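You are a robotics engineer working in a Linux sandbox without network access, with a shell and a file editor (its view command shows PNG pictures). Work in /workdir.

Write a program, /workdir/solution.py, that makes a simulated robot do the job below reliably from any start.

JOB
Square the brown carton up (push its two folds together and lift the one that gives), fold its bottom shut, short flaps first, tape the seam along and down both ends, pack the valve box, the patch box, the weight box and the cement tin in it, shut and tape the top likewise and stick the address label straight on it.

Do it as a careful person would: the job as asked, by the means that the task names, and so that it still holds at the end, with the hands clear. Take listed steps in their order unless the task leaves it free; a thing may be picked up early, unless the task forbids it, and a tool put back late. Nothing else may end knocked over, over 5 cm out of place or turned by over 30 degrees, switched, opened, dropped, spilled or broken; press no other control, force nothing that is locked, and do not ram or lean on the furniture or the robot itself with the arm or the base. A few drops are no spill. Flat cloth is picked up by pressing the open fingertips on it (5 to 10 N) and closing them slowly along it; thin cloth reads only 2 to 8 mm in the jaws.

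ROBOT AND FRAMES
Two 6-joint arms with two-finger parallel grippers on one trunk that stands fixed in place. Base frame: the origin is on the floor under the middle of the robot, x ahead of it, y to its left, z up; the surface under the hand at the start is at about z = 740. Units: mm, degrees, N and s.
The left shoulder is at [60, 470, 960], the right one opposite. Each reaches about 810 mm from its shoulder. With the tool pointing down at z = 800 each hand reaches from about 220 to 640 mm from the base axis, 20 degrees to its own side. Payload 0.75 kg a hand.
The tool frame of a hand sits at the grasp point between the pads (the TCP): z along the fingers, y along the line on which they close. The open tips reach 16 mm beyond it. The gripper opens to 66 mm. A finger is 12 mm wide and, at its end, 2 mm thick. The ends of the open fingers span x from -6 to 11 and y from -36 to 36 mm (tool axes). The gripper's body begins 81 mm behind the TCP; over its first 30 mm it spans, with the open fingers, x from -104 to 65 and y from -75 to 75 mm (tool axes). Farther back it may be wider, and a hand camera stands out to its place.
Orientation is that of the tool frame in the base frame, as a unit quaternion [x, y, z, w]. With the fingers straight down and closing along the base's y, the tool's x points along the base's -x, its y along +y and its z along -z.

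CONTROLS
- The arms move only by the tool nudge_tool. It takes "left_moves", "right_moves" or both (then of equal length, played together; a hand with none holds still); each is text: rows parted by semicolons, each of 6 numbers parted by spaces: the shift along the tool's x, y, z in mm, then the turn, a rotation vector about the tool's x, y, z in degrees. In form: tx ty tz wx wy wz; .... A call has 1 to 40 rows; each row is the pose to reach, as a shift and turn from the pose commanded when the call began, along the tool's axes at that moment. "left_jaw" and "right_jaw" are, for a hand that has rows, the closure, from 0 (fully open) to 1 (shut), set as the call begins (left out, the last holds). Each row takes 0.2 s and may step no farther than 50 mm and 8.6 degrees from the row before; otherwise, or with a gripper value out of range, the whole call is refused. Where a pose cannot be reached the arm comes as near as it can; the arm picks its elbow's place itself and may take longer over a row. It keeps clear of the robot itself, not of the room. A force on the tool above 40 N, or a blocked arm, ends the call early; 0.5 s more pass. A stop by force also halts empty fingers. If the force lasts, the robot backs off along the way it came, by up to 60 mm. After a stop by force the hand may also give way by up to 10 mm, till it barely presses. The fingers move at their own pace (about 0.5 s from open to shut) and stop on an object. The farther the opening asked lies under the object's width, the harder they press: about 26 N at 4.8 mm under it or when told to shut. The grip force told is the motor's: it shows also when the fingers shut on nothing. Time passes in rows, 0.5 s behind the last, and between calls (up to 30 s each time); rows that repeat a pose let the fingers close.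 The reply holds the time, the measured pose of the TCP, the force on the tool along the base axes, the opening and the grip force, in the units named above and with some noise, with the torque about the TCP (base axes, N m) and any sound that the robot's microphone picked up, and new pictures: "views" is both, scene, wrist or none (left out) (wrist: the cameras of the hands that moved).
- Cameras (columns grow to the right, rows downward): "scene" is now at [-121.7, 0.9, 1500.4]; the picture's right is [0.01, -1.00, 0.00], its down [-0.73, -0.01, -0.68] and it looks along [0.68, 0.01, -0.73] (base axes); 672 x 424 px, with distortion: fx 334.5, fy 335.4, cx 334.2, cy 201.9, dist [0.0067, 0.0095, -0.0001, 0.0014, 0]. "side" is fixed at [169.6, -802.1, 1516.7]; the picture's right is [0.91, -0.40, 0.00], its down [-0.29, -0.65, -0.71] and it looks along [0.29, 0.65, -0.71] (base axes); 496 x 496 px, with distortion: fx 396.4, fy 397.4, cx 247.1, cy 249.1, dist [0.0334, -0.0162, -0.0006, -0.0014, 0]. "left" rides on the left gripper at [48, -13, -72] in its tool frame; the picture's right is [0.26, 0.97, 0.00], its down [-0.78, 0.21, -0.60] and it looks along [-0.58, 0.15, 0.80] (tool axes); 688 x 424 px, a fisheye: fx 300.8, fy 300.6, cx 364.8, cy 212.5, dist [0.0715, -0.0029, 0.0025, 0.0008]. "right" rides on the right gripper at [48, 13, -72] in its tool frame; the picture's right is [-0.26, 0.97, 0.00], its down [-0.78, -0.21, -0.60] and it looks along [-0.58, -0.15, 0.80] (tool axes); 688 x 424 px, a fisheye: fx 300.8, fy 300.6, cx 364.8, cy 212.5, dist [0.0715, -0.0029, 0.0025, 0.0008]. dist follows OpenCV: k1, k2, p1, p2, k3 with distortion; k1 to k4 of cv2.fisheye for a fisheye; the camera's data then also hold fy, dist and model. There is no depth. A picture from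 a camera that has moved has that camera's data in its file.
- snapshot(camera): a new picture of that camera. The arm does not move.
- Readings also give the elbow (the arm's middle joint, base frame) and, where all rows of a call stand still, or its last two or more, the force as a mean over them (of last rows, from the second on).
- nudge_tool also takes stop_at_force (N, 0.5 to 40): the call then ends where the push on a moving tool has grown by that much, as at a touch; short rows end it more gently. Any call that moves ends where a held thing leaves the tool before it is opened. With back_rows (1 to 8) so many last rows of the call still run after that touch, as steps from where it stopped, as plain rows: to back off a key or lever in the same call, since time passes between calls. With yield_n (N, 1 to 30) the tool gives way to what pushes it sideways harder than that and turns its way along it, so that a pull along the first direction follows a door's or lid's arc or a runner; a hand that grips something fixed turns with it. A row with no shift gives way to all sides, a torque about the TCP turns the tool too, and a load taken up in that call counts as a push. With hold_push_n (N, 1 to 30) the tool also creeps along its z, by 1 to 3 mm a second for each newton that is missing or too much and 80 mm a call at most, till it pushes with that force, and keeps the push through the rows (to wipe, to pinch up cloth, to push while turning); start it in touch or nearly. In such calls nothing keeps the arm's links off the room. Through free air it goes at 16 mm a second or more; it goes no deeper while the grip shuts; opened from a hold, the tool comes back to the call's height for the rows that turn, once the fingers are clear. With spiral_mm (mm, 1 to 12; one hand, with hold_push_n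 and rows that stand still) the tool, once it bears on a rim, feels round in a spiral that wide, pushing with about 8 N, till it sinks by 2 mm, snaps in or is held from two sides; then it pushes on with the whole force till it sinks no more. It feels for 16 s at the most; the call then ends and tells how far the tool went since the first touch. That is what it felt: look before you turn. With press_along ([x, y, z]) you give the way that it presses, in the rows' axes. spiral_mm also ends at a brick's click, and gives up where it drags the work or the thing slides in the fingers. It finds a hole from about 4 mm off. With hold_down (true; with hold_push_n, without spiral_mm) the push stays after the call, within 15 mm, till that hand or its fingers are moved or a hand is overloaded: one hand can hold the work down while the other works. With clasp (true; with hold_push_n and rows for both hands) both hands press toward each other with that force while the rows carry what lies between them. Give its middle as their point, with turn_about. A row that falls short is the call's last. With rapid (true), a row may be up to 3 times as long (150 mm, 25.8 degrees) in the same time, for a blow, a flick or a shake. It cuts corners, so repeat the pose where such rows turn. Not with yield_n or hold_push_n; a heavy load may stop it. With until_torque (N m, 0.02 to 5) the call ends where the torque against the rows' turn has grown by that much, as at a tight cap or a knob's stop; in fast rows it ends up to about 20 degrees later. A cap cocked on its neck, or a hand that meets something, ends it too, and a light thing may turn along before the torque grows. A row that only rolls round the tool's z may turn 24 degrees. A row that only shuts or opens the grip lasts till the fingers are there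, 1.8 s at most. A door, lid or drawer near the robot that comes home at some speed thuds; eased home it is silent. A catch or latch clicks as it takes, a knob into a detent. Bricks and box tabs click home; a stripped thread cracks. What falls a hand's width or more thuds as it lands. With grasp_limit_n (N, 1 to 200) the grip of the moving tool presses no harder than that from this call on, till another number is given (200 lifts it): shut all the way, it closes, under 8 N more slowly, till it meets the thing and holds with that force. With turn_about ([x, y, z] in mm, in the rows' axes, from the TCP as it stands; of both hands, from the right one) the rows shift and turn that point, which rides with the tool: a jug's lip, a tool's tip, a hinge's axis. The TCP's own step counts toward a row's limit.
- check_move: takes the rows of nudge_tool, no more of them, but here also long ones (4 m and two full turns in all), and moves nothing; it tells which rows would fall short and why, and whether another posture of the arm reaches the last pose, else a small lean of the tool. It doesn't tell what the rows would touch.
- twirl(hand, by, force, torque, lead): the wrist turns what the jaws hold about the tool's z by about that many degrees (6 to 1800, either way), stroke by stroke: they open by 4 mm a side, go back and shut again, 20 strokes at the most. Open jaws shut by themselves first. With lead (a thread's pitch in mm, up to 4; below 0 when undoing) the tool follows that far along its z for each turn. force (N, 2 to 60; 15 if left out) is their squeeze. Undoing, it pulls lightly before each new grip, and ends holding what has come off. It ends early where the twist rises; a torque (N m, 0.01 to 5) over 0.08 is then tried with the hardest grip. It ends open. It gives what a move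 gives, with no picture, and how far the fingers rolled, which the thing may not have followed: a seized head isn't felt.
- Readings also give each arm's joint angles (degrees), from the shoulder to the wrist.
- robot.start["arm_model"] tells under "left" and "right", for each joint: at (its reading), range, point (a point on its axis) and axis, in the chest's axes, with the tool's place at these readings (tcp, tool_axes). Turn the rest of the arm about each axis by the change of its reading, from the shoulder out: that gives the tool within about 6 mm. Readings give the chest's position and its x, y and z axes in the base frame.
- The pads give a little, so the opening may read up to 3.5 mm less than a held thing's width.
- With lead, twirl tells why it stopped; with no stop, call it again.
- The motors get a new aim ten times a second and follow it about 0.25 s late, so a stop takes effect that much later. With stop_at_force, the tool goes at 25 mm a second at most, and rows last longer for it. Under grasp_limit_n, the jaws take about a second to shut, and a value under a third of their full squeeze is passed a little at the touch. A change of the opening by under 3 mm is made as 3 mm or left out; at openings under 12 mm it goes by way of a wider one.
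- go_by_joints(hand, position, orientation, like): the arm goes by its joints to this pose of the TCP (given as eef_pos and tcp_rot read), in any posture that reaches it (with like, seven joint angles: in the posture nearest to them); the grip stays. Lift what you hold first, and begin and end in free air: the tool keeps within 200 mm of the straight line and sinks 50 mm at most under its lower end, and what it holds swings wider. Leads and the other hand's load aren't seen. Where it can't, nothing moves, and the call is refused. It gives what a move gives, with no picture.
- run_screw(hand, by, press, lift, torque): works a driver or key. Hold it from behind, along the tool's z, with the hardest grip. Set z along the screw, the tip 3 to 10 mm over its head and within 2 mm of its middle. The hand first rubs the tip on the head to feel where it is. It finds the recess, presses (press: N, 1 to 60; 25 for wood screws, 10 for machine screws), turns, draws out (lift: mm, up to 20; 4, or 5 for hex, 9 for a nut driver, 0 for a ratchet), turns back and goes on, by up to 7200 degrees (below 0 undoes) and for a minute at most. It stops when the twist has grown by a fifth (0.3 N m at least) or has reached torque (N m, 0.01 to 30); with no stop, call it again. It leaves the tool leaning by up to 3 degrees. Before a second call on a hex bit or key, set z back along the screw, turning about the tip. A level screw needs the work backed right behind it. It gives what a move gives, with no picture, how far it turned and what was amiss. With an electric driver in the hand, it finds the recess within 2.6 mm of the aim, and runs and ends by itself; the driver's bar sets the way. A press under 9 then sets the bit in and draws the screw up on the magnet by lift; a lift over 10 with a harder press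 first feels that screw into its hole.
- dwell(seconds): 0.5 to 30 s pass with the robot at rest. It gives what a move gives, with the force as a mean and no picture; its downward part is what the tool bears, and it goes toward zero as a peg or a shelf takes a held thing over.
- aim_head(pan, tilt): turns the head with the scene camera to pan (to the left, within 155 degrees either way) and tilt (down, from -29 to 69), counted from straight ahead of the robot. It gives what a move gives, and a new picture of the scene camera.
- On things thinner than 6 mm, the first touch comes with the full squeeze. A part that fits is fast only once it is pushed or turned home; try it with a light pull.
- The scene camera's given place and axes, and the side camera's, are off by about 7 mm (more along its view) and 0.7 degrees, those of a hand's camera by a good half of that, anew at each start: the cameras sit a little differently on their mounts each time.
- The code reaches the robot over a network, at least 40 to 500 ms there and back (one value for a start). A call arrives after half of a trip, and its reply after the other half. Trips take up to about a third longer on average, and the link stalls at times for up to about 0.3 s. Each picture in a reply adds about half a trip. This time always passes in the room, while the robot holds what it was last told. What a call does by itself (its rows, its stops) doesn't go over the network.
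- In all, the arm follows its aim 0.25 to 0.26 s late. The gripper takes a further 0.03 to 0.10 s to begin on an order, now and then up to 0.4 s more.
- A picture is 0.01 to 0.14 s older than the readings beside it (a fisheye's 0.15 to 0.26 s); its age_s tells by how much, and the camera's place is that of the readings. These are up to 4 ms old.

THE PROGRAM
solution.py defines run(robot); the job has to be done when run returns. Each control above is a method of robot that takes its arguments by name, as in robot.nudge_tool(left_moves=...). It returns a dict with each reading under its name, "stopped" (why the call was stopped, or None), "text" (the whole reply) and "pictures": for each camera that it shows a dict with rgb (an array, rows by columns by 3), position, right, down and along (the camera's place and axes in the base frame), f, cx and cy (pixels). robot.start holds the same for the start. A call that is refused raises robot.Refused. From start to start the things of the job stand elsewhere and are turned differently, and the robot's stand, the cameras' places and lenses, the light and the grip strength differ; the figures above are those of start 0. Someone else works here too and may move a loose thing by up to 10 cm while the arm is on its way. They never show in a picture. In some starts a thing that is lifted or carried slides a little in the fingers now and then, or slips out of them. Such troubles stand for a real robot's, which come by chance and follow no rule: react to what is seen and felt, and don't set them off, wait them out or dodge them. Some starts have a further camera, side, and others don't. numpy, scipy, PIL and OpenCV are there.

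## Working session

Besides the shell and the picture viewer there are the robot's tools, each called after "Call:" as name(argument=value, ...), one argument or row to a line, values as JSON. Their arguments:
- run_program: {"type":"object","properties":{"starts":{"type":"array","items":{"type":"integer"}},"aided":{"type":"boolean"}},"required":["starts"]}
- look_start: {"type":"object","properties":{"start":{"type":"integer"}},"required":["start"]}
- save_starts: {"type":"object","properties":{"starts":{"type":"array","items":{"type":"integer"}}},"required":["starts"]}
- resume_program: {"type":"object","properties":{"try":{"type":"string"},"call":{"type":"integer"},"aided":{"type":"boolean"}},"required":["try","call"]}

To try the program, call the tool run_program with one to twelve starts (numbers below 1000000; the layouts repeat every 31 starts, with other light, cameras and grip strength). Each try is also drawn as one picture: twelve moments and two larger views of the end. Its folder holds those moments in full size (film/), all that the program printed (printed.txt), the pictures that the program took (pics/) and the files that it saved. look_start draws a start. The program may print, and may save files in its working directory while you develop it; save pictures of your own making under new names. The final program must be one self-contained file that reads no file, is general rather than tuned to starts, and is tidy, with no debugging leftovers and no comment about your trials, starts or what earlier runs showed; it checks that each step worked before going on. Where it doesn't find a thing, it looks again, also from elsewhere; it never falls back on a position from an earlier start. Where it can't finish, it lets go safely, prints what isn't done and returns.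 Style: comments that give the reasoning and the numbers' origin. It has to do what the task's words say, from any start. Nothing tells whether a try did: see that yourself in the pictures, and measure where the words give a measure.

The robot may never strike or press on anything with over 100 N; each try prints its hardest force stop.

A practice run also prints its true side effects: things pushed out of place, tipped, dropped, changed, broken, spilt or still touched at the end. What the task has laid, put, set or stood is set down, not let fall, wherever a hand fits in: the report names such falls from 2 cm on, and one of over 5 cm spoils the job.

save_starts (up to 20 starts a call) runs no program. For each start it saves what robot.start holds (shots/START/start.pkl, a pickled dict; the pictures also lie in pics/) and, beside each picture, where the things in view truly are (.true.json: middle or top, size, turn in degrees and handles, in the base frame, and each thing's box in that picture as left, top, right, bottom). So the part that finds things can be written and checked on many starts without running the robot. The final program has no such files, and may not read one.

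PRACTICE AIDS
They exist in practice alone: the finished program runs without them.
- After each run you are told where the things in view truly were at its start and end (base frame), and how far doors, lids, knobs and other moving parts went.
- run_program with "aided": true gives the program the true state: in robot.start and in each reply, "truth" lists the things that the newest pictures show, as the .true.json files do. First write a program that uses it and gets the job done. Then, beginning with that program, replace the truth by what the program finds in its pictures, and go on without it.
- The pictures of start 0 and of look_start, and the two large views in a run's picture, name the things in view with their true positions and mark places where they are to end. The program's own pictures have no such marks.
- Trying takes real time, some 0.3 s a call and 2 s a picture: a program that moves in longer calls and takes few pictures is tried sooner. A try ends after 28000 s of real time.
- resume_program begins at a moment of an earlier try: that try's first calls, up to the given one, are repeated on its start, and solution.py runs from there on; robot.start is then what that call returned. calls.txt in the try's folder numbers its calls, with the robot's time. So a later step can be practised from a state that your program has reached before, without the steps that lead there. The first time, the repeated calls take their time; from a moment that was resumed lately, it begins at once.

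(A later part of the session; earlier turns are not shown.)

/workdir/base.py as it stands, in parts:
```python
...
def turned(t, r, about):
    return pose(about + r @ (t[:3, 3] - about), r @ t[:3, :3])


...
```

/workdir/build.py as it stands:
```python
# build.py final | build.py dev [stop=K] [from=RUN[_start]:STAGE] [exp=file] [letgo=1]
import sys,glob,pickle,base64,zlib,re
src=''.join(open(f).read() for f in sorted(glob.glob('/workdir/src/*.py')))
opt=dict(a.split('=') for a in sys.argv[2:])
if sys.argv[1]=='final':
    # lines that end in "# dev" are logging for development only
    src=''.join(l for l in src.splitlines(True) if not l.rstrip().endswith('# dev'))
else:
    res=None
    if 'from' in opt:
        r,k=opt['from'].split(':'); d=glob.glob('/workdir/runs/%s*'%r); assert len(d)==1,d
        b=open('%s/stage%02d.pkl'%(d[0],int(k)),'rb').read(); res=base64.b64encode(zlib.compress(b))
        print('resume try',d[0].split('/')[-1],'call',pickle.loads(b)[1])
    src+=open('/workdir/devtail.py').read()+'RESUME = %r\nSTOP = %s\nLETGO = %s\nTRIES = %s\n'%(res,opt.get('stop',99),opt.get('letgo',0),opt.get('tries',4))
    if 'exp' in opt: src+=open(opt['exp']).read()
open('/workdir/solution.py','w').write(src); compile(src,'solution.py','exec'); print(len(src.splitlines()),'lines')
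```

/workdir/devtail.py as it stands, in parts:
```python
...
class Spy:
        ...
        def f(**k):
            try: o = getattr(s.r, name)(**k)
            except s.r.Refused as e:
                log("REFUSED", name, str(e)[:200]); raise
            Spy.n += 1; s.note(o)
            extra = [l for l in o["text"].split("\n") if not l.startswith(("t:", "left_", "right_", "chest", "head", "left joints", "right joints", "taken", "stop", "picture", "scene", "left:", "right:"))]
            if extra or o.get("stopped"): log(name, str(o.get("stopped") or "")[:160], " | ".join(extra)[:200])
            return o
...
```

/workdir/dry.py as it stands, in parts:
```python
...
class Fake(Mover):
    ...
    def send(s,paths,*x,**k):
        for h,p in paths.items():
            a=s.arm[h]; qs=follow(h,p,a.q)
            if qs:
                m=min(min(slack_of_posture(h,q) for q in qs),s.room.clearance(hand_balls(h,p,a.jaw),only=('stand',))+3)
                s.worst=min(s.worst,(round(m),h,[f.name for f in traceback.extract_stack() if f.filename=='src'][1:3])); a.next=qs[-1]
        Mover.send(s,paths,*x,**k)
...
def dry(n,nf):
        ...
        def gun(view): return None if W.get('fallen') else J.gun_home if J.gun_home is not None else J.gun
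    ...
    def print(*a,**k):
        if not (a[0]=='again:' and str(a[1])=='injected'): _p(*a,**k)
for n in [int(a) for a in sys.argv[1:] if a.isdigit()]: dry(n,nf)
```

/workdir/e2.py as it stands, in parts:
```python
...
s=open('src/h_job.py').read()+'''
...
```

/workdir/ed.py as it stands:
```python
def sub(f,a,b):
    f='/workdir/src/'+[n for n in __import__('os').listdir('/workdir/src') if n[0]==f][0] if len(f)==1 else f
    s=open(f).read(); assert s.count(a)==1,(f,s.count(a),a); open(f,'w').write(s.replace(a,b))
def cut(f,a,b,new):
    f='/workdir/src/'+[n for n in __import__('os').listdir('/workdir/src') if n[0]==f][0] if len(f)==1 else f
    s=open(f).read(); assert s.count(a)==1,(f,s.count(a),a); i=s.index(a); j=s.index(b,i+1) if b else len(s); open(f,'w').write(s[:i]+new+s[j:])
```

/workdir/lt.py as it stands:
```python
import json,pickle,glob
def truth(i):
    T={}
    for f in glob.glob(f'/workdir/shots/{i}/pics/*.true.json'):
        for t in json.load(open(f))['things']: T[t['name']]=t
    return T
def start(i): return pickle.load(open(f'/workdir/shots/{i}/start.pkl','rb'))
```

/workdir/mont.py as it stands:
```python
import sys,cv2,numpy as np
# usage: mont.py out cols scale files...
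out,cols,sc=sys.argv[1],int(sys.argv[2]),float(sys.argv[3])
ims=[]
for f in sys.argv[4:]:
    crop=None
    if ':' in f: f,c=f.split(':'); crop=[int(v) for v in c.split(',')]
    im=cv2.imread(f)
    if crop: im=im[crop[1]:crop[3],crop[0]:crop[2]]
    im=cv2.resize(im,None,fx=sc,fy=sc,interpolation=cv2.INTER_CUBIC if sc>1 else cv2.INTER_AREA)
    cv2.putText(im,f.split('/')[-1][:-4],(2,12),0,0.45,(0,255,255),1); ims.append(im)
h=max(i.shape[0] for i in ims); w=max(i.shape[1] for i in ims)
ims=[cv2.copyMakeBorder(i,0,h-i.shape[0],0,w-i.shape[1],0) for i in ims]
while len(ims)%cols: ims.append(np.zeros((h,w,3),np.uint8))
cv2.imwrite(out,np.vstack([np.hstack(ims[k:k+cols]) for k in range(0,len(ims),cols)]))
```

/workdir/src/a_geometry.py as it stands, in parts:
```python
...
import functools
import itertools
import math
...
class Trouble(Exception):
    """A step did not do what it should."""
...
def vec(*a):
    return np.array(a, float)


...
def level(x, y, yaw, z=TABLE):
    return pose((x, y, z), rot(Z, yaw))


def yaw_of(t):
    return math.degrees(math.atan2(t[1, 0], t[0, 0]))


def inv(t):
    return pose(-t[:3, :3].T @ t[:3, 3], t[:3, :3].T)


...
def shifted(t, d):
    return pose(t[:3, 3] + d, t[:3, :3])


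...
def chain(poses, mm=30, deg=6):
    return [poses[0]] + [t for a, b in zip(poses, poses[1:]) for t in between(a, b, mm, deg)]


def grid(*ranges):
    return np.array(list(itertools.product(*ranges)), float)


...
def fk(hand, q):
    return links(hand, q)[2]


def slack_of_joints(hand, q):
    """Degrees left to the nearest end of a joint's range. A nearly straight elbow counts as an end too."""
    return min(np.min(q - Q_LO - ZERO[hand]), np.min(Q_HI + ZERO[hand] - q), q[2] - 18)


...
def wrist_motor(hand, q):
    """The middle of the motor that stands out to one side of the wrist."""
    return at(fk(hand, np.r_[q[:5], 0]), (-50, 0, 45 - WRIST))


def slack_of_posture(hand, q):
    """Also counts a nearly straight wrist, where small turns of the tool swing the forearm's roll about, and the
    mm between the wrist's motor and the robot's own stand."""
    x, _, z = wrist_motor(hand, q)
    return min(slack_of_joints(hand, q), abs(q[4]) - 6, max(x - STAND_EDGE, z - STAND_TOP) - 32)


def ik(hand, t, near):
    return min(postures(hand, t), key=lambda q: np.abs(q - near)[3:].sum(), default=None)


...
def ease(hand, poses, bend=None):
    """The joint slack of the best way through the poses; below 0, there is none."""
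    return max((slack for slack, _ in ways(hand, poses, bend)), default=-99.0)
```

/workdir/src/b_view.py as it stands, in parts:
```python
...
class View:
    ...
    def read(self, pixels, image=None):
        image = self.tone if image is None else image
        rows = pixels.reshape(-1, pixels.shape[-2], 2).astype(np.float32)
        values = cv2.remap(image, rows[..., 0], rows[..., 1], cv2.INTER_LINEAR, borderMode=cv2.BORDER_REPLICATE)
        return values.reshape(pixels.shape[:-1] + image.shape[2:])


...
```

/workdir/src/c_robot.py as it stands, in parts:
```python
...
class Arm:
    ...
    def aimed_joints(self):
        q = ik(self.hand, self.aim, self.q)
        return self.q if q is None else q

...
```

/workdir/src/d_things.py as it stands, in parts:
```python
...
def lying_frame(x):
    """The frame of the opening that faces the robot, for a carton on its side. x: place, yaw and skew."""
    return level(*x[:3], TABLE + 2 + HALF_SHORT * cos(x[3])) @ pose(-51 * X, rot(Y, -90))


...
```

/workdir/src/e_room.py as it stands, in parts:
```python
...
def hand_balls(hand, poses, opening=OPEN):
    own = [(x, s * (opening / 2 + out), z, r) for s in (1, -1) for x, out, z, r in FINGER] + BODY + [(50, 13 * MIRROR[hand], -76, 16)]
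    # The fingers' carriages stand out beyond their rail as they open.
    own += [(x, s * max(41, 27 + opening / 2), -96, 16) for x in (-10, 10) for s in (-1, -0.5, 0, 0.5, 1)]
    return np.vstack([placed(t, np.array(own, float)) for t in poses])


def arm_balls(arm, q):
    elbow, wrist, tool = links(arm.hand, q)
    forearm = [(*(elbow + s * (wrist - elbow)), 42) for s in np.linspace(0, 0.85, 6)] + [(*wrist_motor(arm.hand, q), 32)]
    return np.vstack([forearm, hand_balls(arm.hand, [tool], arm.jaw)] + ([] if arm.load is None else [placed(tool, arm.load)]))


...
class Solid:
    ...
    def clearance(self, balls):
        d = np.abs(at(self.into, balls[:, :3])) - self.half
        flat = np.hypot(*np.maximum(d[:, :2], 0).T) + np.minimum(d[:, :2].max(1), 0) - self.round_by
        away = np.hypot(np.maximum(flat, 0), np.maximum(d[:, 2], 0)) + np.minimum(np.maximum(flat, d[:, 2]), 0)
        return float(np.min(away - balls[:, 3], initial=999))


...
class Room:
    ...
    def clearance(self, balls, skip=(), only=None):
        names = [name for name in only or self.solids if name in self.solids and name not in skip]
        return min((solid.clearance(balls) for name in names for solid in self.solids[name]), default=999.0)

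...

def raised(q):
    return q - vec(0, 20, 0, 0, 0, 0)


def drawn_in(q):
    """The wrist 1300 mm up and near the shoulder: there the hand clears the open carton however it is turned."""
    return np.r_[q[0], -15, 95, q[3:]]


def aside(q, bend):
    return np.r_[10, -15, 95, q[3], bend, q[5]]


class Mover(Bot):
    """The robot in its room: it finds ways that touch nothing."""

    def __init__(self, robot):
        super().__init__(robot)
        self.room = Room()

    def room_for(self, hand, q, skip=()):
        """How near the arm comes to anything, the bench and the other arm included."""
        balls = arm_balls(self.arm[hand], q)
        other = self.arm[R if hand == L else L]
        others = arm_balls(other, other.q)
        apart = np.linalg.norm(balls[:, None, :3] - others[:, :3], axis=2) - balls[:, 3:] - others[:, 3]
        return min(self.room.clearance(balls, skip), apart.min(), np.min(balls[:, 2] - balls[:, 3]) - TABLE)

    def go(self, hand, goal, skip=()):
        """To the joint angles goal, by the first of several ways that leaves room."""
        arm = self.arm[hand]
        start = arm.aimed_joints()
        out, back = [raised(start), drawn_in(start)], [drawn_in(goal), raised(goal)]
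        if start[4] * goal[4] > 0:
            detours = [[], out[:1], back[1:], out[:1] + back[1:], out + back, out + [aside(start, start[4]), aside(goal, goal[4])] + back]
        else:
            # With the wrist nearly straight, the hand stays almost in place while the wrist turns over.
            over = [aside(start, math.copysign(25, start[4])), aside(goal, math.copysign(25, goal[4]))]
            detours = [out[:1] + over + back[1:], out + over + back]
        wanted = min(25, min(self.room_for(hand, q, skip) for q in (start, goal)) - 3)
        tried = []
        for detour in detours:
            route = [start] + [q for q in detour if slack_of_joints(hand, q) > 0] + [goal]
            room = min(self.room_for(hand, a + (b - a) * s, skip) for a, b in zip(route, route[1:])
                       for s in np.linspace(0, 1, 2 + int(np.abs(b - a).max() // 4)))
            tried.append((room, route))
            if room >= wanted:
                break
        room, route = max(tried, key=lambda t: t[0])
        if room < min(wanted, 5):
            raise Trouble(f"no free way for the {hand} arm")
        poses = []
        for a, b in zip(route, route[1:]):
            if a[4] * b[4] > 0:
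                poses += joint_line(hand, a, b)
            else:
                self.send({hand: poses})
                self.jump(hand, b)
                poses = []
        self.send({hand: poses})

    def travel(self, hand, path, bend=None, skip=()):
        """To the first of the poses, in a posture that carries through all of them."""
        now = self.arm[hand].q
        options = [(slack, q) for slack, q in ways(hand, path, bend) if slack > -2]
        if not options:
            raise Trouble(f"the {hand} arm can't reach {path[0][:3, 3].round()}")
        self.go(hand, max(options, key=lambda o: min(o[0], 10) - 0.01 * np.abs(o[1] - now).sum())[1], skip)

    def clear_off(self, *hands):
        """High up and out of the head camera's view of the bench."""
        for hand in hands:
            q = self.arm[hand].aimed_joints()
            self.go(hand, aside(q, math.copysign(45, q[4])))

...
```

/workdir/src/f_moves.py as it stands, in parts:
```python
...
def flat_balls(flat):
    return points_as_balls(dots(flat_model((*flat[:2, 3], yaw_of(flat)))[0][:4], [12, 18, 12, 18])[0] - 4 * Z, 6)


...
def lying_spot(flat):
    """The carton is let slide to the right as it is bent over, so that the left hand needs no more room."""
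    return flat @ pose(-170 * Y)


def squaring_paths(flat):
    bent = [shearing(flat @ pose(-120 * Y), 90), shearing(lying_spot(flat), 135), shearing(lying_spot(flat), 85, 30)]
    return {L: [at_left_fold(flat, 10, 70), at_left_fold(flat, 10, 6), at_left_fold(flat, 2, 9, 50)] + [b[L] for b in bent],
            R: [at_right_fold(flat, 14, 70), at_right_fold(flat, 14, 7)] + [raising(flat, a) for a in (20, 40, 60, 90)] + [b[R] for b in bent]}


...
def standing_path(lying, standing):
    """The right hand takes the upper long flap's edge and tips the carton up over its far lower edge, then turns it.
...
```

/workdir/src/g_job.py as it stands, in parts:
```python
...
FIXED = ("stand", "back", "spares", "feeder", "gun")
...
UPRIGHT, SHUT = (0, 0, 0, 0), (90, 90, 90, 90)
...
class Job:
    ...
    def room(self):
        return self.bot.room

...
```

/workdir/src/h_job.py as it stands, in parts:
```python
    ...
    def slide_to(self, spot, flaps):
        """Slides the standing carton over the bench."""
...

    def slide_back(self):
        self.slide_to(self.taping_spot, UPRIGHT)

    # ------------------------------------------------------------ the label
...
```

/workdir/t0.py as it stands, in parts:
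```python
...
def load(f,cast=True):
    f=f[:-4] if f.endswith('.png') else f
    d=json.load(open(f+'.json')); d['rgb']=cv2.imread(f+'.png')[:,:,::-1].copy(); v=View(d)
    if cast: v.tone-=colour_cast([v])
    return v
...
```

```bash
cd /workdir; cat > /tmp/dbg.py <<'E'
import sys
src=open('dry.py').read().replace("for n in [int(a) for a in sys.argv[1:] if a.isdigit()]: dry(n,nf)","")
exec(src)
_go=Mover.go
def go(s,hand,goal,skip=()):
    try: return _go(s,hand,goal,skip)
    except Trouble:
        start=s.arm[hand].aimed_joints(); print('start',start,'goal',goal,s.room_for(hand,start),s.room_for(hand,goal))
        for route in ([start,goal],[start,raised(start),drawn_in(start),aside(start,start[4]),aside(goal,goal[4]),drawn_in(goal),raised(goal),goal]):
          for a,b in zip(route,route[1:]):
            rs=[(round(s.room.clearance(arm_balls(s.arm[hand],a+(b-a)*t),only=(n,))),n) for t in np.linspace(0,1,20) for n in s.room.solids]
            print(a,b,min(rs),round(min(s.room_for(hand,a+(b-a)*t) for t in np.linspace(0,1,20))))
        raise SystemExit
Mover.go=go
dry(int(sys.argv[1]),0)
E
python3 /tmp/dbg.py 0
```

```text
(look: the label isn't seen on its feeder ) start [ 80.   13.9  48.9 -36.4  89.7  21.1] goal [-26.2  12.1 101.1   7.4  56.8 145.3] 87.0175425099138 23.521936870260106
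[ 80.   13.9  48.9 -36.4  89.7  21.1] [-26.2  12.1 101.1   7.4  56.8 145.3] (-26, 'carton') -26
[ 80.   13.9  48.9 -36.4  89.7  21.1] [ 80.   -6.1  48.9 -36.4  89.7  21.1] (87, 'carton') 87
[ 80.   -6.1  48.9 -36.4  89.7  21.1] [ 80.  -15.   95.  -36.4  89.7  21.1] (65, 'carton') 65
[ 80.  -15.   95.  -36.4  89.7  21.1] [ 10.  -15.   95.  -36.4  89.7  21.1] (65, 'carton') 65
[ 10.  -15.   95.  -36.4  89.7  21.1] [ 10.  -15.   95.    7.4  56.8 145.3] (11, 'back') 11
[ 10.  -15.   95.    7.4  56.8 145.3] [-26.2 -15.   95.    7.4  56.8 145.3] (-10, 'back') -10
[-26.2 -15.   95.    7.4  56.8 145.3] [-26.2  -7.9 101.1   7.4  56.8 145.3] (8, 'back') 8
[-26.2  -7.9 101.1   7.4  56.8 145.3] [-26.2  12.1 101.1   7.4  56.8 145.3] (8, 'back') 8
```

```bash
cd /workdir; python3 - <<'E'
from ed import *
sub('e','''def aside(q, bend):''','''def tucked(q, shoulder, elbow, bend):
    return np.r_[q[0], shoulder, elbow, q[3], math.copysign(bend, q[4]), q[5]]


def aside(q, bend):''')
sub('e','''out + back, out + [aside(start, start[4]), aside(goal, goal[4])] + back]
''','''out + back, out + [aside(start, start[4]), aside(goal, goal[4])] + back]
            # A long load may need the hand bent farther in or out.
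            detours += [[raised(start), tucked(start, *fold), tucked(goal, *fold), raised(goal)] for fold in grid((-15, -35), (95, 70), (90, 60, 25))]
''')
E
python3 dry.py $(seq 0 15) > /tmp/d1.txt 2>&1 & python3 dry.py $(seq 16 30) > /tmp/d2.txt 2>&1; wait; cat /tmp/d1.txt /tmp/d2.txt | sed "s/(look: the label isn't seen on its feeder ) //" | cut -c1-220
```

```text
0 calls 407 worst (-13, 'left', ['fold_long', 'move']) 11s
again: no free way for the right arm [('finish_taping', 2245), ('put_gun_back', 2154), ('travel', 1188)]
again: no free way for the right arm [('finish_taping', 2245), ('put_gun_back', 2154), ('travel', 1188)]
again: no free way for the right arm [('finish_taping', 2245), ('put_gun_back', 2154), ('travel', 1188)]
again: no free way for the right arm [('finish_taping', 2245), ('put_gun_back', 2154), ('travel', 1188)]
1 FAILED put the gun back and check the bottom's tape no free way for the right arm
1 calls 178 worst (16, 'left', ['square_up', 'pry_open']) 8s
2 calls 422 worst (-13, 'left', ['fold_long', 'move']) 11s
(look: the patch box isn't seen ) again: no free way for the right arm [('finish_taping', 2245), ('put_gun_back', 2154), ('travel', 1188)]
again: no free way for the right arm [('finish_taping', 2245), ('put_gun_back', 2154), ('travel', 1188)]
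again: no free way for the right arm [('finish_taping', 2245), ('put_gun_back', 2154), ('travel', 1188)]
again: no free way for the right arm [('finish_taping', 2245), ('put_gun_back', 2154), ('travel', 1188)]
3 FAILED put the gun back and check the bottom's tape no free way for the right arm
3 calls 196 worst (8, 'left', ['make_room', 'set_down']) 11s
(look: the patch box isn't seen ) 4 calls 424 worst (-13, 'left', ['fold_long', 'move']) 10s
(look: the patch box isn't seen ) 5 calls 409 worst (-13, 'left', ['fold_long', 'move']) 11s
(look: the patch box isn't seen ) 6 calls 404 worst (-13, 'left', ['fold_long', 'move']) 11s
again: no free way for the right arm [('lay_tape', 2209), ('travel', 1188), ('go', 1171)]
again: no free way for the right arm [('finish_taping', 2245), ('put_gun_back', 2154), ('travel', 1188)]
again: no free way for the right arm [('finish_taping', 2245), ('put_gun_back', 2154), ('travel', 1188)]
again: no free way for the right arm [('finish_taping', 2245), ('put_gun_back', 2154), ('travel', 1188)]
again: no free way for the right arm [('finish_taping', 2245), ('put_gun_back', 2154), ('travel', 1188)]
7 FAILED put the gun back and check the bottom's tape no free way for the right arm
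7 calls 171 worst (11, 'right', ['lay_tape', 'take_gun']) 9s
(look: the tape gun isn't seen ) again: no room to square the carton up [('make_room', 1788), ('plan', 1661)]
again: no room to square the carton up [('make_room', 1788), ('plan', 1661)]
again: no room to square the carton up [('make_room', 1788), ('plan', 1661)]
again: no room to square the carton up [('make_room', 1788), ('plan', 1661)]
8 FAILED make room no room to square the carton up
8 calls 22 worst (39, 'left', ['<lambda>', 'back_off']) 0s
9 calls 420 worst (-13, 'left', ['fold_long', 'move']) 11s
(look: the patch box isn't seen ) 10 calls 394 worst (-1, 'left', ['fold_long', 'move']) 11s
again: no free way for the left arm [('pack', 2338), ('travel', 1188), ('go', 1171)]
again: no free way for the left arm [('recover', 1553), ('set_down', 1778), ('travel', 1188)]
again: no free way for the left arm [('recover', 1553), ('set_down', 1778), ('travel', 1188)]
again: no free way for the left arm [('recover', 1553), ('set_down', 1778), ('travel', 1188)]
11 FAILED pack the patch box no free way for the left arm
11 calls 240 worst (6, 'right', ['turn_over', 'slide_to']) 9s
12 calls 404 worst (-13, 'left', ['fold_long', 'move']) 13s
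13 calls 395 worst (2, 'left', ['fold_long', 'move']) 10s
(look: the patch box isn't seen ) again: no free way for the right arm [('finish_taping', 2245), ('put_gun_back', 2154), ('travel', 1188)]
again: no free way for the right arm [('finish_taping', 2245), ('put_gun_back', 2154), ('travel', 1188)]
again: no free way for the right arm [('finish_taping', 2245), ('put_gun_back', 2154), ('travel', 1188)]
again: no free way for the right arm [('finish_taping', 2245), ('put_gun_back', 2154), ('travel', 1188)]
14 FAILED put the gun back and check the bottom's tape no free way for the right arm
14 calls 200 worst (14, 'left', ['make_room', 'set_down']) 9s
again: no free way for the right arm [('finish_taping', 2245), ('put_gun_back', 2154), ('travel', 1188)]
again: no free way for the right arm [('finish_taping', 2245), ('put_gun_back', 2154), ('travel', 1188)]
again: no free way for the right arm [('finish_taping', 2245), ('put_gun_back', 2154), ('travel', 1188)]
again: no free way for the right arm [('finish_taping', 2245), ('put_gun_back', 2154), ('travel', 1188)]
15 FAILED put the gun back and check the bottom's tape no free way for the right arm
15 calls 174 worst (4, 'left', ['make_room', 'set_down']) 9s
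16 calls 398 worst (0, 'left', ['fold_long', 'move']) 9s
17 calls 420 worst (-13, 'left', ['fold_long', 'move']) 12s
(look: the patch box isn't seen ) again: no free way for the right arm [('finish_taping', 2245), ('put_gun_back', 2154), ('travel', 1188)]
again: no free way for the right arm [('finish_taping', 2245), ('put_gun_back', 2154), ('travel', 1188)]
again: no free way for the right arm [('finish_taping', 2245), ('put_gun_back', 2154), ('travel', 1188)]
again: no free way for the right arm [('finish_taping', 2245), ('put_gun_back', 2154), ('travel', 1188)]
18 FAILED put the gun back and check the bottom's tape no free way for the right arm
18 calls 197 worst (17, 'left', ['make_room', 'set_down']) 9s
again: no free way for the right arm [('finish_taping', 2245), ('put_gun_back', 2154), ('travel', 1188)]
again: no free way for the right arm [('finish_taping', 2245), ('put_gun_back', 2154), ('travel', 1188)]
again: no free way for the right arm [('finish_taping', 2245), ('put_gun_back', 2154), ('travel', 1188)]
again: no free way for the right arm [('finish_taping', 2245), ('put_gun_back', 2154), ('travel', 1188)]
19 FAILED put the gun back and check the bottom's tape no free way for the right arm
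19 calls 167 worst (10, 'left', ['make_room', 'set_down']) 9s
again: no free way for the right arm [('finish_taping', 2245), ('put_gun_back', 2154), ('travel', 1188)]
again: no free way for the right arm [('finish_taping', 2245), ('put_gun_back', 2154), ('travel', 1188)]
again: no free way for the right arm [('finish_taping', 2245), ('put_gun_back', 2154), ('travel', 1188)]
again: no free way for the right arm [('finish_taping', 2245), ('put_gun_back', 2154), ('travel', 1188)]
20 FAILED put the gun back and check the bottom's tape no free way for the right arm
20 calls 175 worst (11, 'right', ['lay_tape', 'take_gun']) 8s
again: no free way for the right arm [('finish_taping', 2245), ('put_gun_back', 2154), ('travel', 1188)]
again: no free way for the right arm [('finish_taping', 2245), ('put_gun_back', 2154), ('travel', 1188)]
again: no free way for the right arm [('finish_taping', 2245), ('put_gun_back', 2154), ('travel', 1188)]
again: no free way for the right arm [('finish_taping', 2245), ('put_gun_back', 2154), ('travel', 1188)]
21 FAILED put the gun back and check the bottom's tape no free way for the right arm
21 calls 174 worst (12, 'right', ['lay_tape', 'take_gun']) 10s
22 calls 418 worst (-13, 'left', ['fold_long', 'move']) 13s
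23 calls 420 worst (-13, 'left', ['fold_long', 'move']) 11s
(look: the cement tin isn't seen ) again: no free way for the right arm [('finish_taping', 2245), ('put_gun_back', 2154), ('travel', 1188)]
again: no free way for the right arm [('finish_taping', 2245), ('put_gun_back', 2154), ('travel', 1188)]
again: no free way for the right arm [('finish_taping', 2245), ('put_gun_back', 2154), ('travel', 1188)]
again: no free way for the right arm [('finish_taping', 2245), ('put_gun_back', 2154), ('travel', 1188)]
24 FAILED put the gun back and check the bottom's tape no free way for the right arm
24 calls 195 worst (6, 'left', ['make_room', 'set_down']) 10s
(look: the cement tin isn't seen ) 25 calls 410 worst (-13, 'left', ['fold_long', 'move']) 12s
again: no free way for the right arm [('finish_taping', 2245), ('put_gun_back', 2154), ('travel', 1188)]
again: no free way for the right arm [('finish_taping', 2245), ('put_gun_back', 2154), ('travel', 1188)]
again: no free way for the right arm [('finish_taping', 2245), ('put_gun_back', 2154), ('travel', 1188)]
again: no free way for the right arm [('finish_taping', 2245), ('put_gun_back', 2154), ('travel', 1188)]
26 FAILED put the gun back and check the bottom's tape no free way for the right arm
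26 calls 169 worst (18, 'left', ['square_up', 'pry_open']) 7s
again: no free way for the right arm [('finish_taping', 2245), ('put_gun_back', 2154), ('travel', 1188)]
again: no free way for the right arm [('finish_taping', 2245), ('put_gun_back', 2154), ('travel', 1188)]
again: no free way for the right arm [('finish_taping', 2245), ('put_gun_back', 2154), ('travel', 1188)]
again: no free way for the right arm [('finish_taping', 2245), ('put_gun_back', 2154), ('travel', 1188)]
27 FAILED put the gun back and check the bottom's tape no free way for the right arm
27 calls 207 worst (10, 'left', ['make_room', 'set_down']) 8s
28 calls 426 worst (-13, 'left', ['fold_long', 'move']) 11s
(look: the patch box isn't seen ) 29 calls 426 worst (2, 'left', ['fold_long', 'move']) 12s
again: no free way for the right arm [('finish_taping', 2245), ('put_gun_back', 2154), ('travel', 1188)]
again: no free way for the right arm [('finish_taping', 2245), ('put_gun_back', 2154), ('travel', 1188)]
again: no free way for the right arm [('finish_taping', 2245), ('put_gun_back', 2154), ('travel', 1188)]
again: no free way for the right arm [('finish_taping', 2245), ('put_gun_back', 2154), ('travel', 1188)]
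30 FAILED put the gun back and check the bottom's tape no free way for the right arm
30 calls 167 worst (7, 'left', ['make_room', 'set_down']) 9s
```

```bash
cd /workdir; for n in 1 19 11; do python3 /tmp/dbg.py $n | cut -c1-150; done
```

```text
start [ 80.   13.9  48.9 -36.4  89.7  21.1] goal [-21.4  10.7 103.    7.4  56.2 145.6] 87.0175425099138 16.993636248452844
[ 80.   13.9  48.9 -36.4  89.7  21.1] [-21.4  10.7 103.    7.4  56.2 145.6] (-25, 'carton') -25
[ 80.   13.9  48.9 -36.4  89.7  21.1] [ 80.   -6.1  48.9 -36.4  89.7  21.1] (87, 'carton') 87
[ 80.   -6.1  48.9 -36.4  89.7  21.1] [ 80.  -15.   95.  -36.4  89.7  21.1] (65, 'carton') 65
[ 80.  -15.   95.  -36.4  89.7  21.1] [ 10.  -15.   95.  -36.4  89.7  21.1] (65, 'carton') 65
[ 10.  -15.   95.  -36.4  89.7  21.1] [ 10.  -15.   95.    7.4  56.2 145.6] (10, 'back') 10
[ 10.  -15.   95.    7.4  56.2 145.6] [-21.4 -15.   95.    7.4  56.2 145.6] (-8, 'back') -8
[-21.4 -15.   95.    7.4  56.2 145.6] [-21.4  -9.3 103.    7.4  56.2 145.6] (-6, 'back') -6
[-21.4  -9.3 103.    7.4  56.2 145.6] [-21.4  10.7 103.    7.4  56.2 145.6] (1, 'back') 1
(look: the label isn't seen on its feeder ) start [ 80.   13.9  48.9 -36.4  89.7  21.1] goal [-13.3   8.4 106.2   6.8  54.9 148.7] 87.0175425099138 15
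[ 80.   13.9  48.9 -36.4  89.7  21.1] [-13.3   8.4 106.2   6.8  54.9 148.7] (-33, 'carton') -33
[ 80.   13.9  48.9 -36.4  89.7  21.1] [ 80.   -6.1  48.9 -36.4  89.7  21.1] (87, 'carton') 87
[ 80.   -6.1  48.9 -36.4  89.7  21.1] [ 80.  -15.   95.  -36.4  89.7  21.1] (65, 'carton') 65
[ 80.  -15.   95.  -36.4  89.7  21.1] [ 10.  -15.   95.  -36.4  89.7  21.1] (65, 'carton') 65
[ 10.  -15.   95.  -36.4  89.7  21.1] [ 10.  -15.   95.    6.8  54.9 148.7] (9, 'back') 9
[ 10.  -15.   95.    6.8  54.9 148.7] [-13.3 -15.   95.    6.8  54.9 148.7] (-1, 'back') -1
[-13.3 -15.   95.    6.8  54.9 148.7] [-13.3 -11.6 106.2   6.8  54.9 148.7] (-21, 'back') -21
[-13.3 -11.6 106.2   6.8  54.9 148.7] [-13.3   8.4 106.2   6.8  54.9 148.7] (-2, 'back') -2
start [ 39.9  18.2 113.3  27.9  32.4 -59.7] goal [ 59.6  31.1  58.6   4.5  70.8 -13.2] 14.214801363146755 43.37375047001876
[ 39.9  18.2 113.3  27.9  32.4 -59.7] [ 59.6  31.1  58.6   4.5  70.8 -13.2] (-56, 'carton') -56
[ 39.9  18.2 113.3  27.9  32.4 -59.7] [ 39.9  -1.8 113.3  27.9  32.4 -59.7] (2, 'carton') 2
[ 39.9  -1.8 113.3  27.9  32.4 -59.7] [ 39.9 -15.   95.   27.9  32.4 -59.7] (56, 'carton') 56
[ 39.9 -15.   95.   27.9  32.4 -59.7] [ 10.  -15.   95.   27.9  32.4 -59.7] (169, 'back') 169
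[ 10.  -15.   95.   27.9  32.4 -59.7] [ 10.  -15.   95.    4.5  70.8 -13.2] (156, 'back') 156
[ 10.  -15.   95.    4.5  70.8 -13.2] [ 59.6 -15.   95.    4.5  70.8 -13.2] (199, 'back') 199
[ 59.6 -15.   95.    4.5  70.8 -13.2] [ 59.6  11.1  58.6   4.5  70.8 -13.2] (199, 'carton') 199
[ 59.6  11.1  58.6   4.5  70.8 -13.2] [ 59.6  31.1  58.6   4.5  70.8 -13.2] (43, 'carton') 43
```

```bash
cd /workdir; python3 - <<'E'
from ed import *
cut('e','def raised(q):','class Mover(Bot):','''def aside(q, bend):
    """The wrist 1300 mm up and near the shoulder: there the hand clears the open carton however it is turned."""
    return np.r_[10, -15, 95, q[3], math.copysign(bend, q[4]), q[5]]


def detours(hand, q):
    """Postures to pass through on the way to or from q: lifted, drawn in with the wrist more or less bent, and aside."""
    lifted = [ik(hand, shifted(fk(hand, q), (-back, 0, up)), q) for back, up in ((0, 70), (0, 160), (60, 160), (100, 260))]
    drawn_in = [np.r_[q[0], shoulder, 95, aside(q, bend)[3:]] for shoulder in (-15, -35) for bend in (q[4], 90)]
    found = lifted + drawn_in + [q - vec(0, 20, 0, 0, 0, 0), aside(q, q[4]), aside(q, 25)]
    return [p for p in found if p is not None and p[4] * q[4] > 0 and slack_of_joints(hand, p) > 0]


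''')
cut('e','    def go(self, hand, goal, skip=()):','        poses = []\n        for a, b in zip(route','''    def route(self, hand, start, goal):
        """The shortest chain of postures that leaves 25 mm of room, or else nearly as much as there is at its ends."""
        stops = [start, goal] + detours(hand, start) + detours(hand, goal)
        far = np.abs(np.array(stops)[:, None] - stops).max(2)

        @functools.cache
        def room(i, j):
            a, b = stops[i], stops[j]
            # Only with the wrist nearly straight does the hand stay almost in place while the wrist turns over.
            if a[4] * b[4] < 0 and not (abs(a[4]) == abs(b[4]) == 25):
                return -999
            return min(self.room_for(hand, a + (b - a) * s) for s in np.linspace(0, 1, 2 + int(far[i, j] // 4)))

        most = min(25, room(0, 0) - 3, room(1, 1) - 3)
        for wanted in (most, min(most, 12), min(most, 5)):
            queue, reached = [(0, 0, [0])], set()
            while queue:
                _, length, way = heapq.heappop(queue)
                last = way[-1]
                if last not in reached and (last == 0 or room(way[-2], last) >= wanted):
                    if last == 1:
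                        return [stops[k] for k in way]
                    reached.add(last)
                    for k in set(range(len(stops))) - reached:
                        heapq.heappush(queue, (length + far[last, k] + far[k, 1], length + far[last, k] + 10, way + [k]))
        raise Trouble(f"no free way for the {hand} arm")

    def go(self, hand, goal):
        """To the joint angles goal."""
        route = self.route(hand, self.arm[hand].aimed_joints(), goal)
''')
sub('e','def room_for(self, hand, q, skip=()):','def room_for(self, hand, q):')
sub('e','self.room.clearance(balls, skip), apart','self.room.clearance(balls), apart')
sub('e','def travel(self, hand, path, bend=None, skip=()):','def travel(self, hand, path, bend=None):')
sub('e','[1], skip)','[1])')
sub('e','''            q = self.arm[hand].aimed_joints()
            self.go(hand, aside(q, math.copysign(45, q[4])))''','''            self.go(hand, aside(self.arm[hand].aimed_joints(), 45))''')
sub('a','import itertools','import heapq\nimport itertools')
E
grep -n "travel(.*skip" src/*; head -22 src/a_geometry.py
cat > dryall.sh <<'E'
#!/bin/bash
cd /workdir
python3 dry.py $1 $(seq 0 15) > /tmp/d1.txt 2>&1 & python3 dry.py $1 $(seq 16 30) > /tmp/d2.txt 2>&1; wait
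cat /tmp/d1.txt /tmp/d2.txt | sed "s/(look: [^)]*) //" > /tmp/d.txt
grep -v calls /tmp/d.txt | sed 's/, [0-9]*)/)/g' | sort | uniq -c | sort -rn | cut -c1-200 | head -${2:-20}
grep calls /tmp/d.txt | sed 's/.*worst//; s/ [0-9]*s$//' | sort | uniq -c | sort -k2 | head -8
E
chmod +x dryall.sh; time ./dryall.sh
```

```text
import contextlib
import functools
import heapq
import itertools
import math
import re

import cv2
import numpy as np
from scipy import ndimage
from scipy.optimize import least_squares
from scipy.spatial.transform import Rotation

L, R = "left", "right"
X, Y, Z = np.eye(3)
TABLE = 740.0


class Trouble(Exception):
    """A step did not do what it should."""


      4 again: no room to square the carton up [('make_room'), ('plan')]
      1 8 FAILED make room no room to square the carton up
      2  (-1, 'left', ['fold_long', 'move'])
     25  (-13, 'left', ['fold_long', 'move'])
      1  (0, 'left', ['fold_long', 'move'])
      2  (2, 'left', ['fold_long', 'move'])
      1  (39, 'left', ['<lambda>', 'back_off'])
real	2m57.780s
user	5m38.677s
sys	0m1.477s
```

```bash
cd /workdir; cat > /tmp/dbg.py <<'E'
import sys
src=open('dry.py').read().replace("for n in [int(a) for a in sys.argv[1:] if a.isdigit()]: dry(n,nf)","")
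src=src.replace("s.worst=min(s.worst,","m<0 and print(h,[(f.name,f.lineno) for f in traceback.extract_stack() if f.filename=='src'][1:3],[round(slack_of_posture(h,q)) for q in qs],[round(s.room.clearance(hand_balls(h,[t],a.jaw),only=('stand',))) for t in p],qs[-1],wrist_motor(h,qs[-1]),J.top[:3,3]); s.worst=min(s.worst,")
exec(src)
dry(int(sys.argv[1]),0)
E
python3 /tmp/dbg.py 0 | cut -c1-330; python3 - <<'E'
import os; os.chdir('/workdir')
exec(open('t0.py').read())
class Spy: T={}
old=pickle.load(open('/tmp/job8.pkl','rb'))
print(old.room.front,old.room.left,old.gun[:3,3],old.label[:3,3],[(inv(s.into)[:3,3],s.half,s.round_by) for s in old.room.solids['spares']])
E
grep -h "plan" runs/09[67]*/log.txt | cut -c1-150
```

```text
(look: the label isn't seen on its feeder ) left [('fold_long', 2019), ('move', 752)] [25, 24, 23, 22, 21] [5, 0, -6, -11, -16] [ 71.5  49.  100.2  24.6 -61.5 -92.3] [230.3  44.8 903.3] [ 378. -182.  843.]
left [('fold_long', 2030), ('move', 752)] [22, 22, 23, 24] [-13, -9, -5, -1] [ 70.9  46.3 101.6  24.2 -60.2 -78.6] [234.1  48.  918.6] [ 378. -182.  843.]
left [('fold_long', 2033), ('move', 752)] [25, 25, 26, 27, 29, 31, 33, 35, 36] [-4, -5, -5, -5, 5, 15, 25, 33, 41] [ 73.7  33.5 115.6  27.2 -61.9 -79.6] [201.3  88.4 968.5] [ 378. -182.  843.]
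0 calls 404 worst (-13, 'left', ['fold_long', 'move']) 10s
260.0 545.0 [ 563. -342.  769.] [568. 277. 815.] [(array([475., 445., 765.]), array([ 0.,  0., 25.]), 57), (array([ 475., -625.,  765.]), array([ 0.,  0., 25.]), 57)]
#32 plan [380. -48.] 0 margin 18 front 260.0 445.0 [0.8 0.2] touch 14 12
#32 plan [385. -60.] 0 margin 25 front 300.0 390.0 [2.2 0.5] touch 34 12
#32 plan [365. -84.] 0 margin 8 front 230.0 350.0 [0.3 0.1] touch 37 5
#32 plan [365.   0.] 0 margin 21 front 260.0 395.0 [4.1 1.1] touch 7 13
#32 plan [380. -60.] 0 margin 25 front 260.0 340.0 [1.1 0.8] touch -24 14
#32 plan [365.  72.] 0 margin 16 front 270.0 550.0 [3.3 1. ] touch 17 6
```

```bash
cd /workdir; grep -E "standing|plan|80 |hand over|reach" runs/091*/log.txt | cut -c1-170 | head -20; python3 -c "
import json,glob
for f in glob.glob('shots/8/pics/000_scene.true.json'):
    d=json.load(open(f)); d=d if isinstance(d,list) else d['things']
    for t in d:
        if 'carton' not in t['name']: print(t['name'],t.get('centre'),t.get('yaw'))
"; grep -E "gun|label|plan" runs/096_start8/log.txt | head -5 | cut -c1-150
```

```text
#283 standing [349.7 -56.9  18.1   1.2   2.6  -2.6  -0.9   1.3] 0.60 no carton in truth
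#305 standing [351.  -57.1  18.1   1.3   2.2  -2.2  -0.1   1. ] 0.59 no carton in truth
#330 standing [351.7 -57.2  18.1   1.4   1.9  -2.    0.3   0.7] 0.59 no carton in truth
#350 standing [351.2 -57.7  18.1   1.1   1.9  -1.9  -0.2   1.4] 0.58 no carton in truth
#370 standing [350.6 -57.6  18.2   0.8   2.3  -2.   -0.5   2. ] 0.55 no carton in truth
#380 give -7 12.2 [-8.6 18.3  6.6] [ 9.4 -7.6 -4. ]
#386 standing [ 388.7 -179.3   37.5    0.7    1.    -0.    -1.1   -1.2] 0.58 K [ 381.3 -175.3  792. ] yaw 38.2 l_z 0.00 h_z 1.00 th 90 lt=0 rt=0 ft=0 kt=0
#397 standing [ 387.3 -179.5   37.5    0.3   55.9   73.3   -1.6   -0.8] 0.62 K [ 381.5 -175.5  792. ] yaw 37.6 l_z -0.00 h_z 1.00 th 89 lt=67 rt=70 ft=0 kt=0
#413 80 K [ 380.9 -175.2  792.3] yaw 38.3 l_z 0.00 h_z 1.00 th 89 lb=89 fb=90 kb=90 lt=89 rt=88 ft=75 kt=0
#423 hand over K [ 383.  -172.7  792.2] yaw 38.5 l_z -0.00 h_z 1.00 th 89 lb=89 rb=89 lt=89 rt=89 ft=70 kt=68
#438 standing [ 388.5 -176.5   38.7    0.6   94.1   93.    91.2   88.5] 0.65 K [ 383.  -172.5  792.4] yaw 38.4 l_z -0.00 h_z 1.00 th 89 lb=89 rb=89 fb=90 kb=90 lt=90 rt=9
#454 held [  48.5   -1.4 -194.7  -12.5] 0.80 w 21.8 roller [  -4.  -202.    10.5]
#458 held [  47.5   -1.2 -194.2  -12.1] 0.80 w 21.8 roller [  -4.6 -145.2  -28.9]
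#480 [146.  -6.  12.] lag [-2.3 -0.6 -6.7] 21.8
valve box [305.0, 192.0, 761.0] -29.0
patch box [346.0, 364.0, 756.0] -57.0
weight box [446.0, 322.0, 757.0] -13.0
cement tin [467.0, 173.0, 766.0] -117.0
address label [568.0, 277.0, 815.0] -107.0
spare tape roll [470.0, 450.0, 764.0] -90.0
#32 label [569.1 281.4] -16.3
#32 plan [365.  72.] 0 margin 16 front 270.0 550.0 [3.3 1. ] touch 17 6
```

```bash
cd /workdir; cat > /tmp/dbg.py <<'E'
import sys
src=open('dry.py').read().replace("for n in [int(a) for a in sys.argv[1:] if a.isdigit()]: dry(n,nf)","")
src=src.replace("s.worst=min(s.worst,","key=(h[0],'up' if J.top is not None and J.top[2,3]<850 else 'dn')+tuple((f.name,f.lineno) for f in traceback.extract_stack() if f.filename=='src')[1:2]; WW[key]=min(WW.get(key,99),round(m)); s.worst=min(s.worst,")
exec(src)
_plan=Job.plan
for tx in (378,392,405):
    def plan(s):
        _plan(s); s.taping_spot[0,3]=tx
    Job.plan=plan; WW={}
    dry(0,0); print(tx,sorted((v,k) for k,v in WW.items())[:9])
E
python3 /tmp/dbg.py 0 | grep -v calls| tr -d "'" | cut -c1-420; python3 mont.py v/a.png 1 1 runs/096_start8/pics/$(ls runs/096_start8/pics | grep scene.png | sed -n 2p)
```

```text
378 [(-13, (l, up, (fold_long, 2019))), (-10, (l, up, (fold_long, 2030))), (-2, (l, up, (fold_long, 2033))), (2, (l, up, (fold_long, 2031))), (6, (r, dn, (turn_over, 2318))), (8, (l, up, (slide_back, 2352))), (11, (l, up, (lay_tape, 2213))), (12, (l, up, (fold_short, 1981))), (12, (l, up, (fold_short, 1984)))]
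392 [(-3, (l, up, (fold_long, 2019))), (-2, (l, up, (fold_long, 2033))), (0, (l, up, (fold_long, 2030))), (4, (r, dn, (turn_over, 2318))), (9, (r, up, (slide_back, 2352))), (10, (l, up, (fold_long, 2031))), (10, (l, up, (fold_short, 1981))), (10, (l, up, (fold_short, 1984))), (10, (l, up, (lay_tape, 2213)))]
405 [(2, (l, up, (fold_long, 2033))), (3, (r, dn, (turn_over, 2318))), (6, (r, up, (slide_back, 2352))), (8, (l, up, (fold_long, 2019))), (8, (l, up, (lay_tape, 2213))), (9, (l, up, (fold_short, 1981))), (9, (l, up, (fold_short, 1984))), (10, (l, up, (fold_long, 2030))), (10, (l, up, (lay_tape, 2211)))]
```

View /workdir/v/a.png

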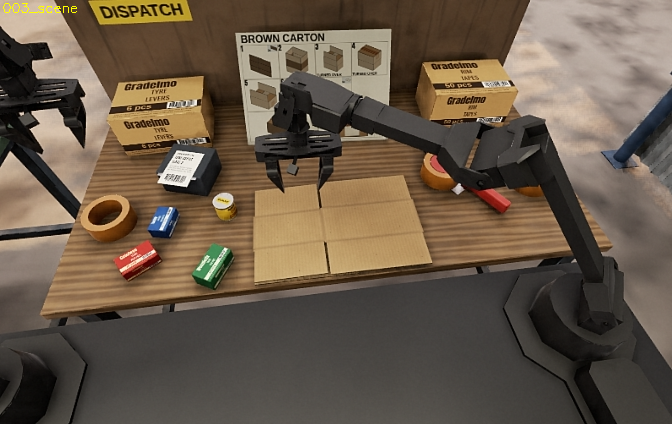

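```bash
cd /workdir; python3 - <<'E'
from ed import *
sub('h','''    def slide_back(self):
        self.slide_to(self.taping_spot, UPRIGHT)''','''    def slide_back(self):
        """The flaps are lower now, so the hand that folds them needs more room from the robot's own stand."""
        self.slide_to(shifted(self.taping_spot, max(0, 400 - self.taping_spot[0, 3]) * X), UPRIGHT)''')
E
cat > /tmp/dbg.py <<'E'
import sys
src=open('dry.py').read().replace("for n in [int(a) for a in sys.argv[1:] if a.isdigit()]: dry(n,nf)","")
exec(src)
dry(8,0)
print(yaw_of(J.gun),yaw_of(J.label))
for y in (24,48,60,72,84,96):
  for x,a in ((365,0),(365,-10),(365,10),(395,0)):
    f=level(x,y,a); lying=lying_frame((*lying_spot(f)[:2,3],a,0)); P=squaring_paths(f); P['st']=standing_path(lying,J.taping_spot)
    def w(b): return min((round(J.room.clearance(b,only=(n,))),n) for n in FIXED)
    print(x,y,a,w(flat_balls(f)),*[(k[0],w(hand_balls(R if k=='st' else k,chain(p,40,20))),round(ease(R if k=='st' else k,p))) for k,p in P.items()])
E
python3 /tmp/dbg.py | grep -v again | tr -d "'(),"
```

```text
8 FAILED make room no room to square the carton up
8 calls 22 worst 39 left [<lambda> back_off] 1s
0.0 -17.000000000000004
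365 24 0 -12 gun l 103 stand 20 r 8 gun 31 s 25 stand 30
365 24 -10 -29 stand l 76 feeder 24 r 21 stand 21 s 25 stand 28
365 24 10 -13 gun l 83 stand 12 r 4 gun 37 s 25 stand 25
395 24 0 -12 gun l 81 feeder 24 r 8 gun 33 s 25 stand 26
365 48 0 -13 gun l 95 feeder 18 r -3 gun 29 s 25 stand 28
365 48 -10 -29 stand l 73 feeder 26 r 15 gun 20 s 25 stand 27
365 48 10 -13 gun l 83 stand 14 r -14 gun 37 s 25 stand 21
395 48 0 -13 gun l 71 feeder 23 r -3 gun 32 s 25 stand 22
365 60 0 -13 gun l 89 feeder 19 r -15 gun 29 s 25 stand 26
365 60 -10 -29 stand l 73 feeder 25 r 7 gun 19 s 25 stand 27
365 60 10 -13 gun l 83 stand 14 r -20 gun 37 s 25 stand 18
395 60 0 -13 gun l 63 feeder 22 r -15 gun 31 s 25 stand 20
365 72 0 -13 gun l 83 feeder 20 r -18 gun 28 s 25 stand 24
365 72 -10 -29 stand l 71 feeder 24 r 2 gun 18 s 25 stand 27
365 72 10 -13 gun l 83 stand 15 r -22 gun 37 s 25 stand 15
395 72 0 -13 gun l 57 feeder 21 r -20 gun 31 s 25 stand 17
365 84 0 -13 gun l 76 feeder 21 r -18 gun 27 s 25 stand 22
365 84 -10 -29 stand l 65 feeder 23 r -7 gun 18 s 25 stand 26
365 84 10 -13 gun l 83 stand 15 r -25 gun 37 s 25 stand 12
395 84 0 -13 gun l 52 feeder 21 r -22 gun 30 s 25 stand 14
365 96 0 -13 gun l 70 feeder 22 r -23 gun 27 s 25 stand 19
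365 96 -10 -29 stand l 60 feeder 23 r -12 gun 17 s 25 stand 26
365 96 10 -13 gun l 83 stand 15 r -27 gun 37 s 25 stand 8
395 96 0 -13 gun l 45 feeder 21 r -25 gun 29 s 25 stand 11
```

```bash
cd /workdir; time ./dryall.sh faults=3 25; python3 build.py final; python3 lint.py
```

```text
      4 again: no room to square the carton up [('make_room'), ('plan')]
      1 8 FAILED make room no room to square the carton up
      1  (-1, 'right', ['recover', 'back_off'])
     27  (0, 'left', ['fold_long', 'move'])
      2  (2, 'left', ['fold_long', 'move'])
      1  (39, 'left', ['<lambda>', 'back_off'])
2409 lines
real	3m0.889s
user	5m40.459s
sys	0m1.172s
```

```bash
cd /workdir; python3 build.py dev letgo=1
```

```text
2572 lines
```

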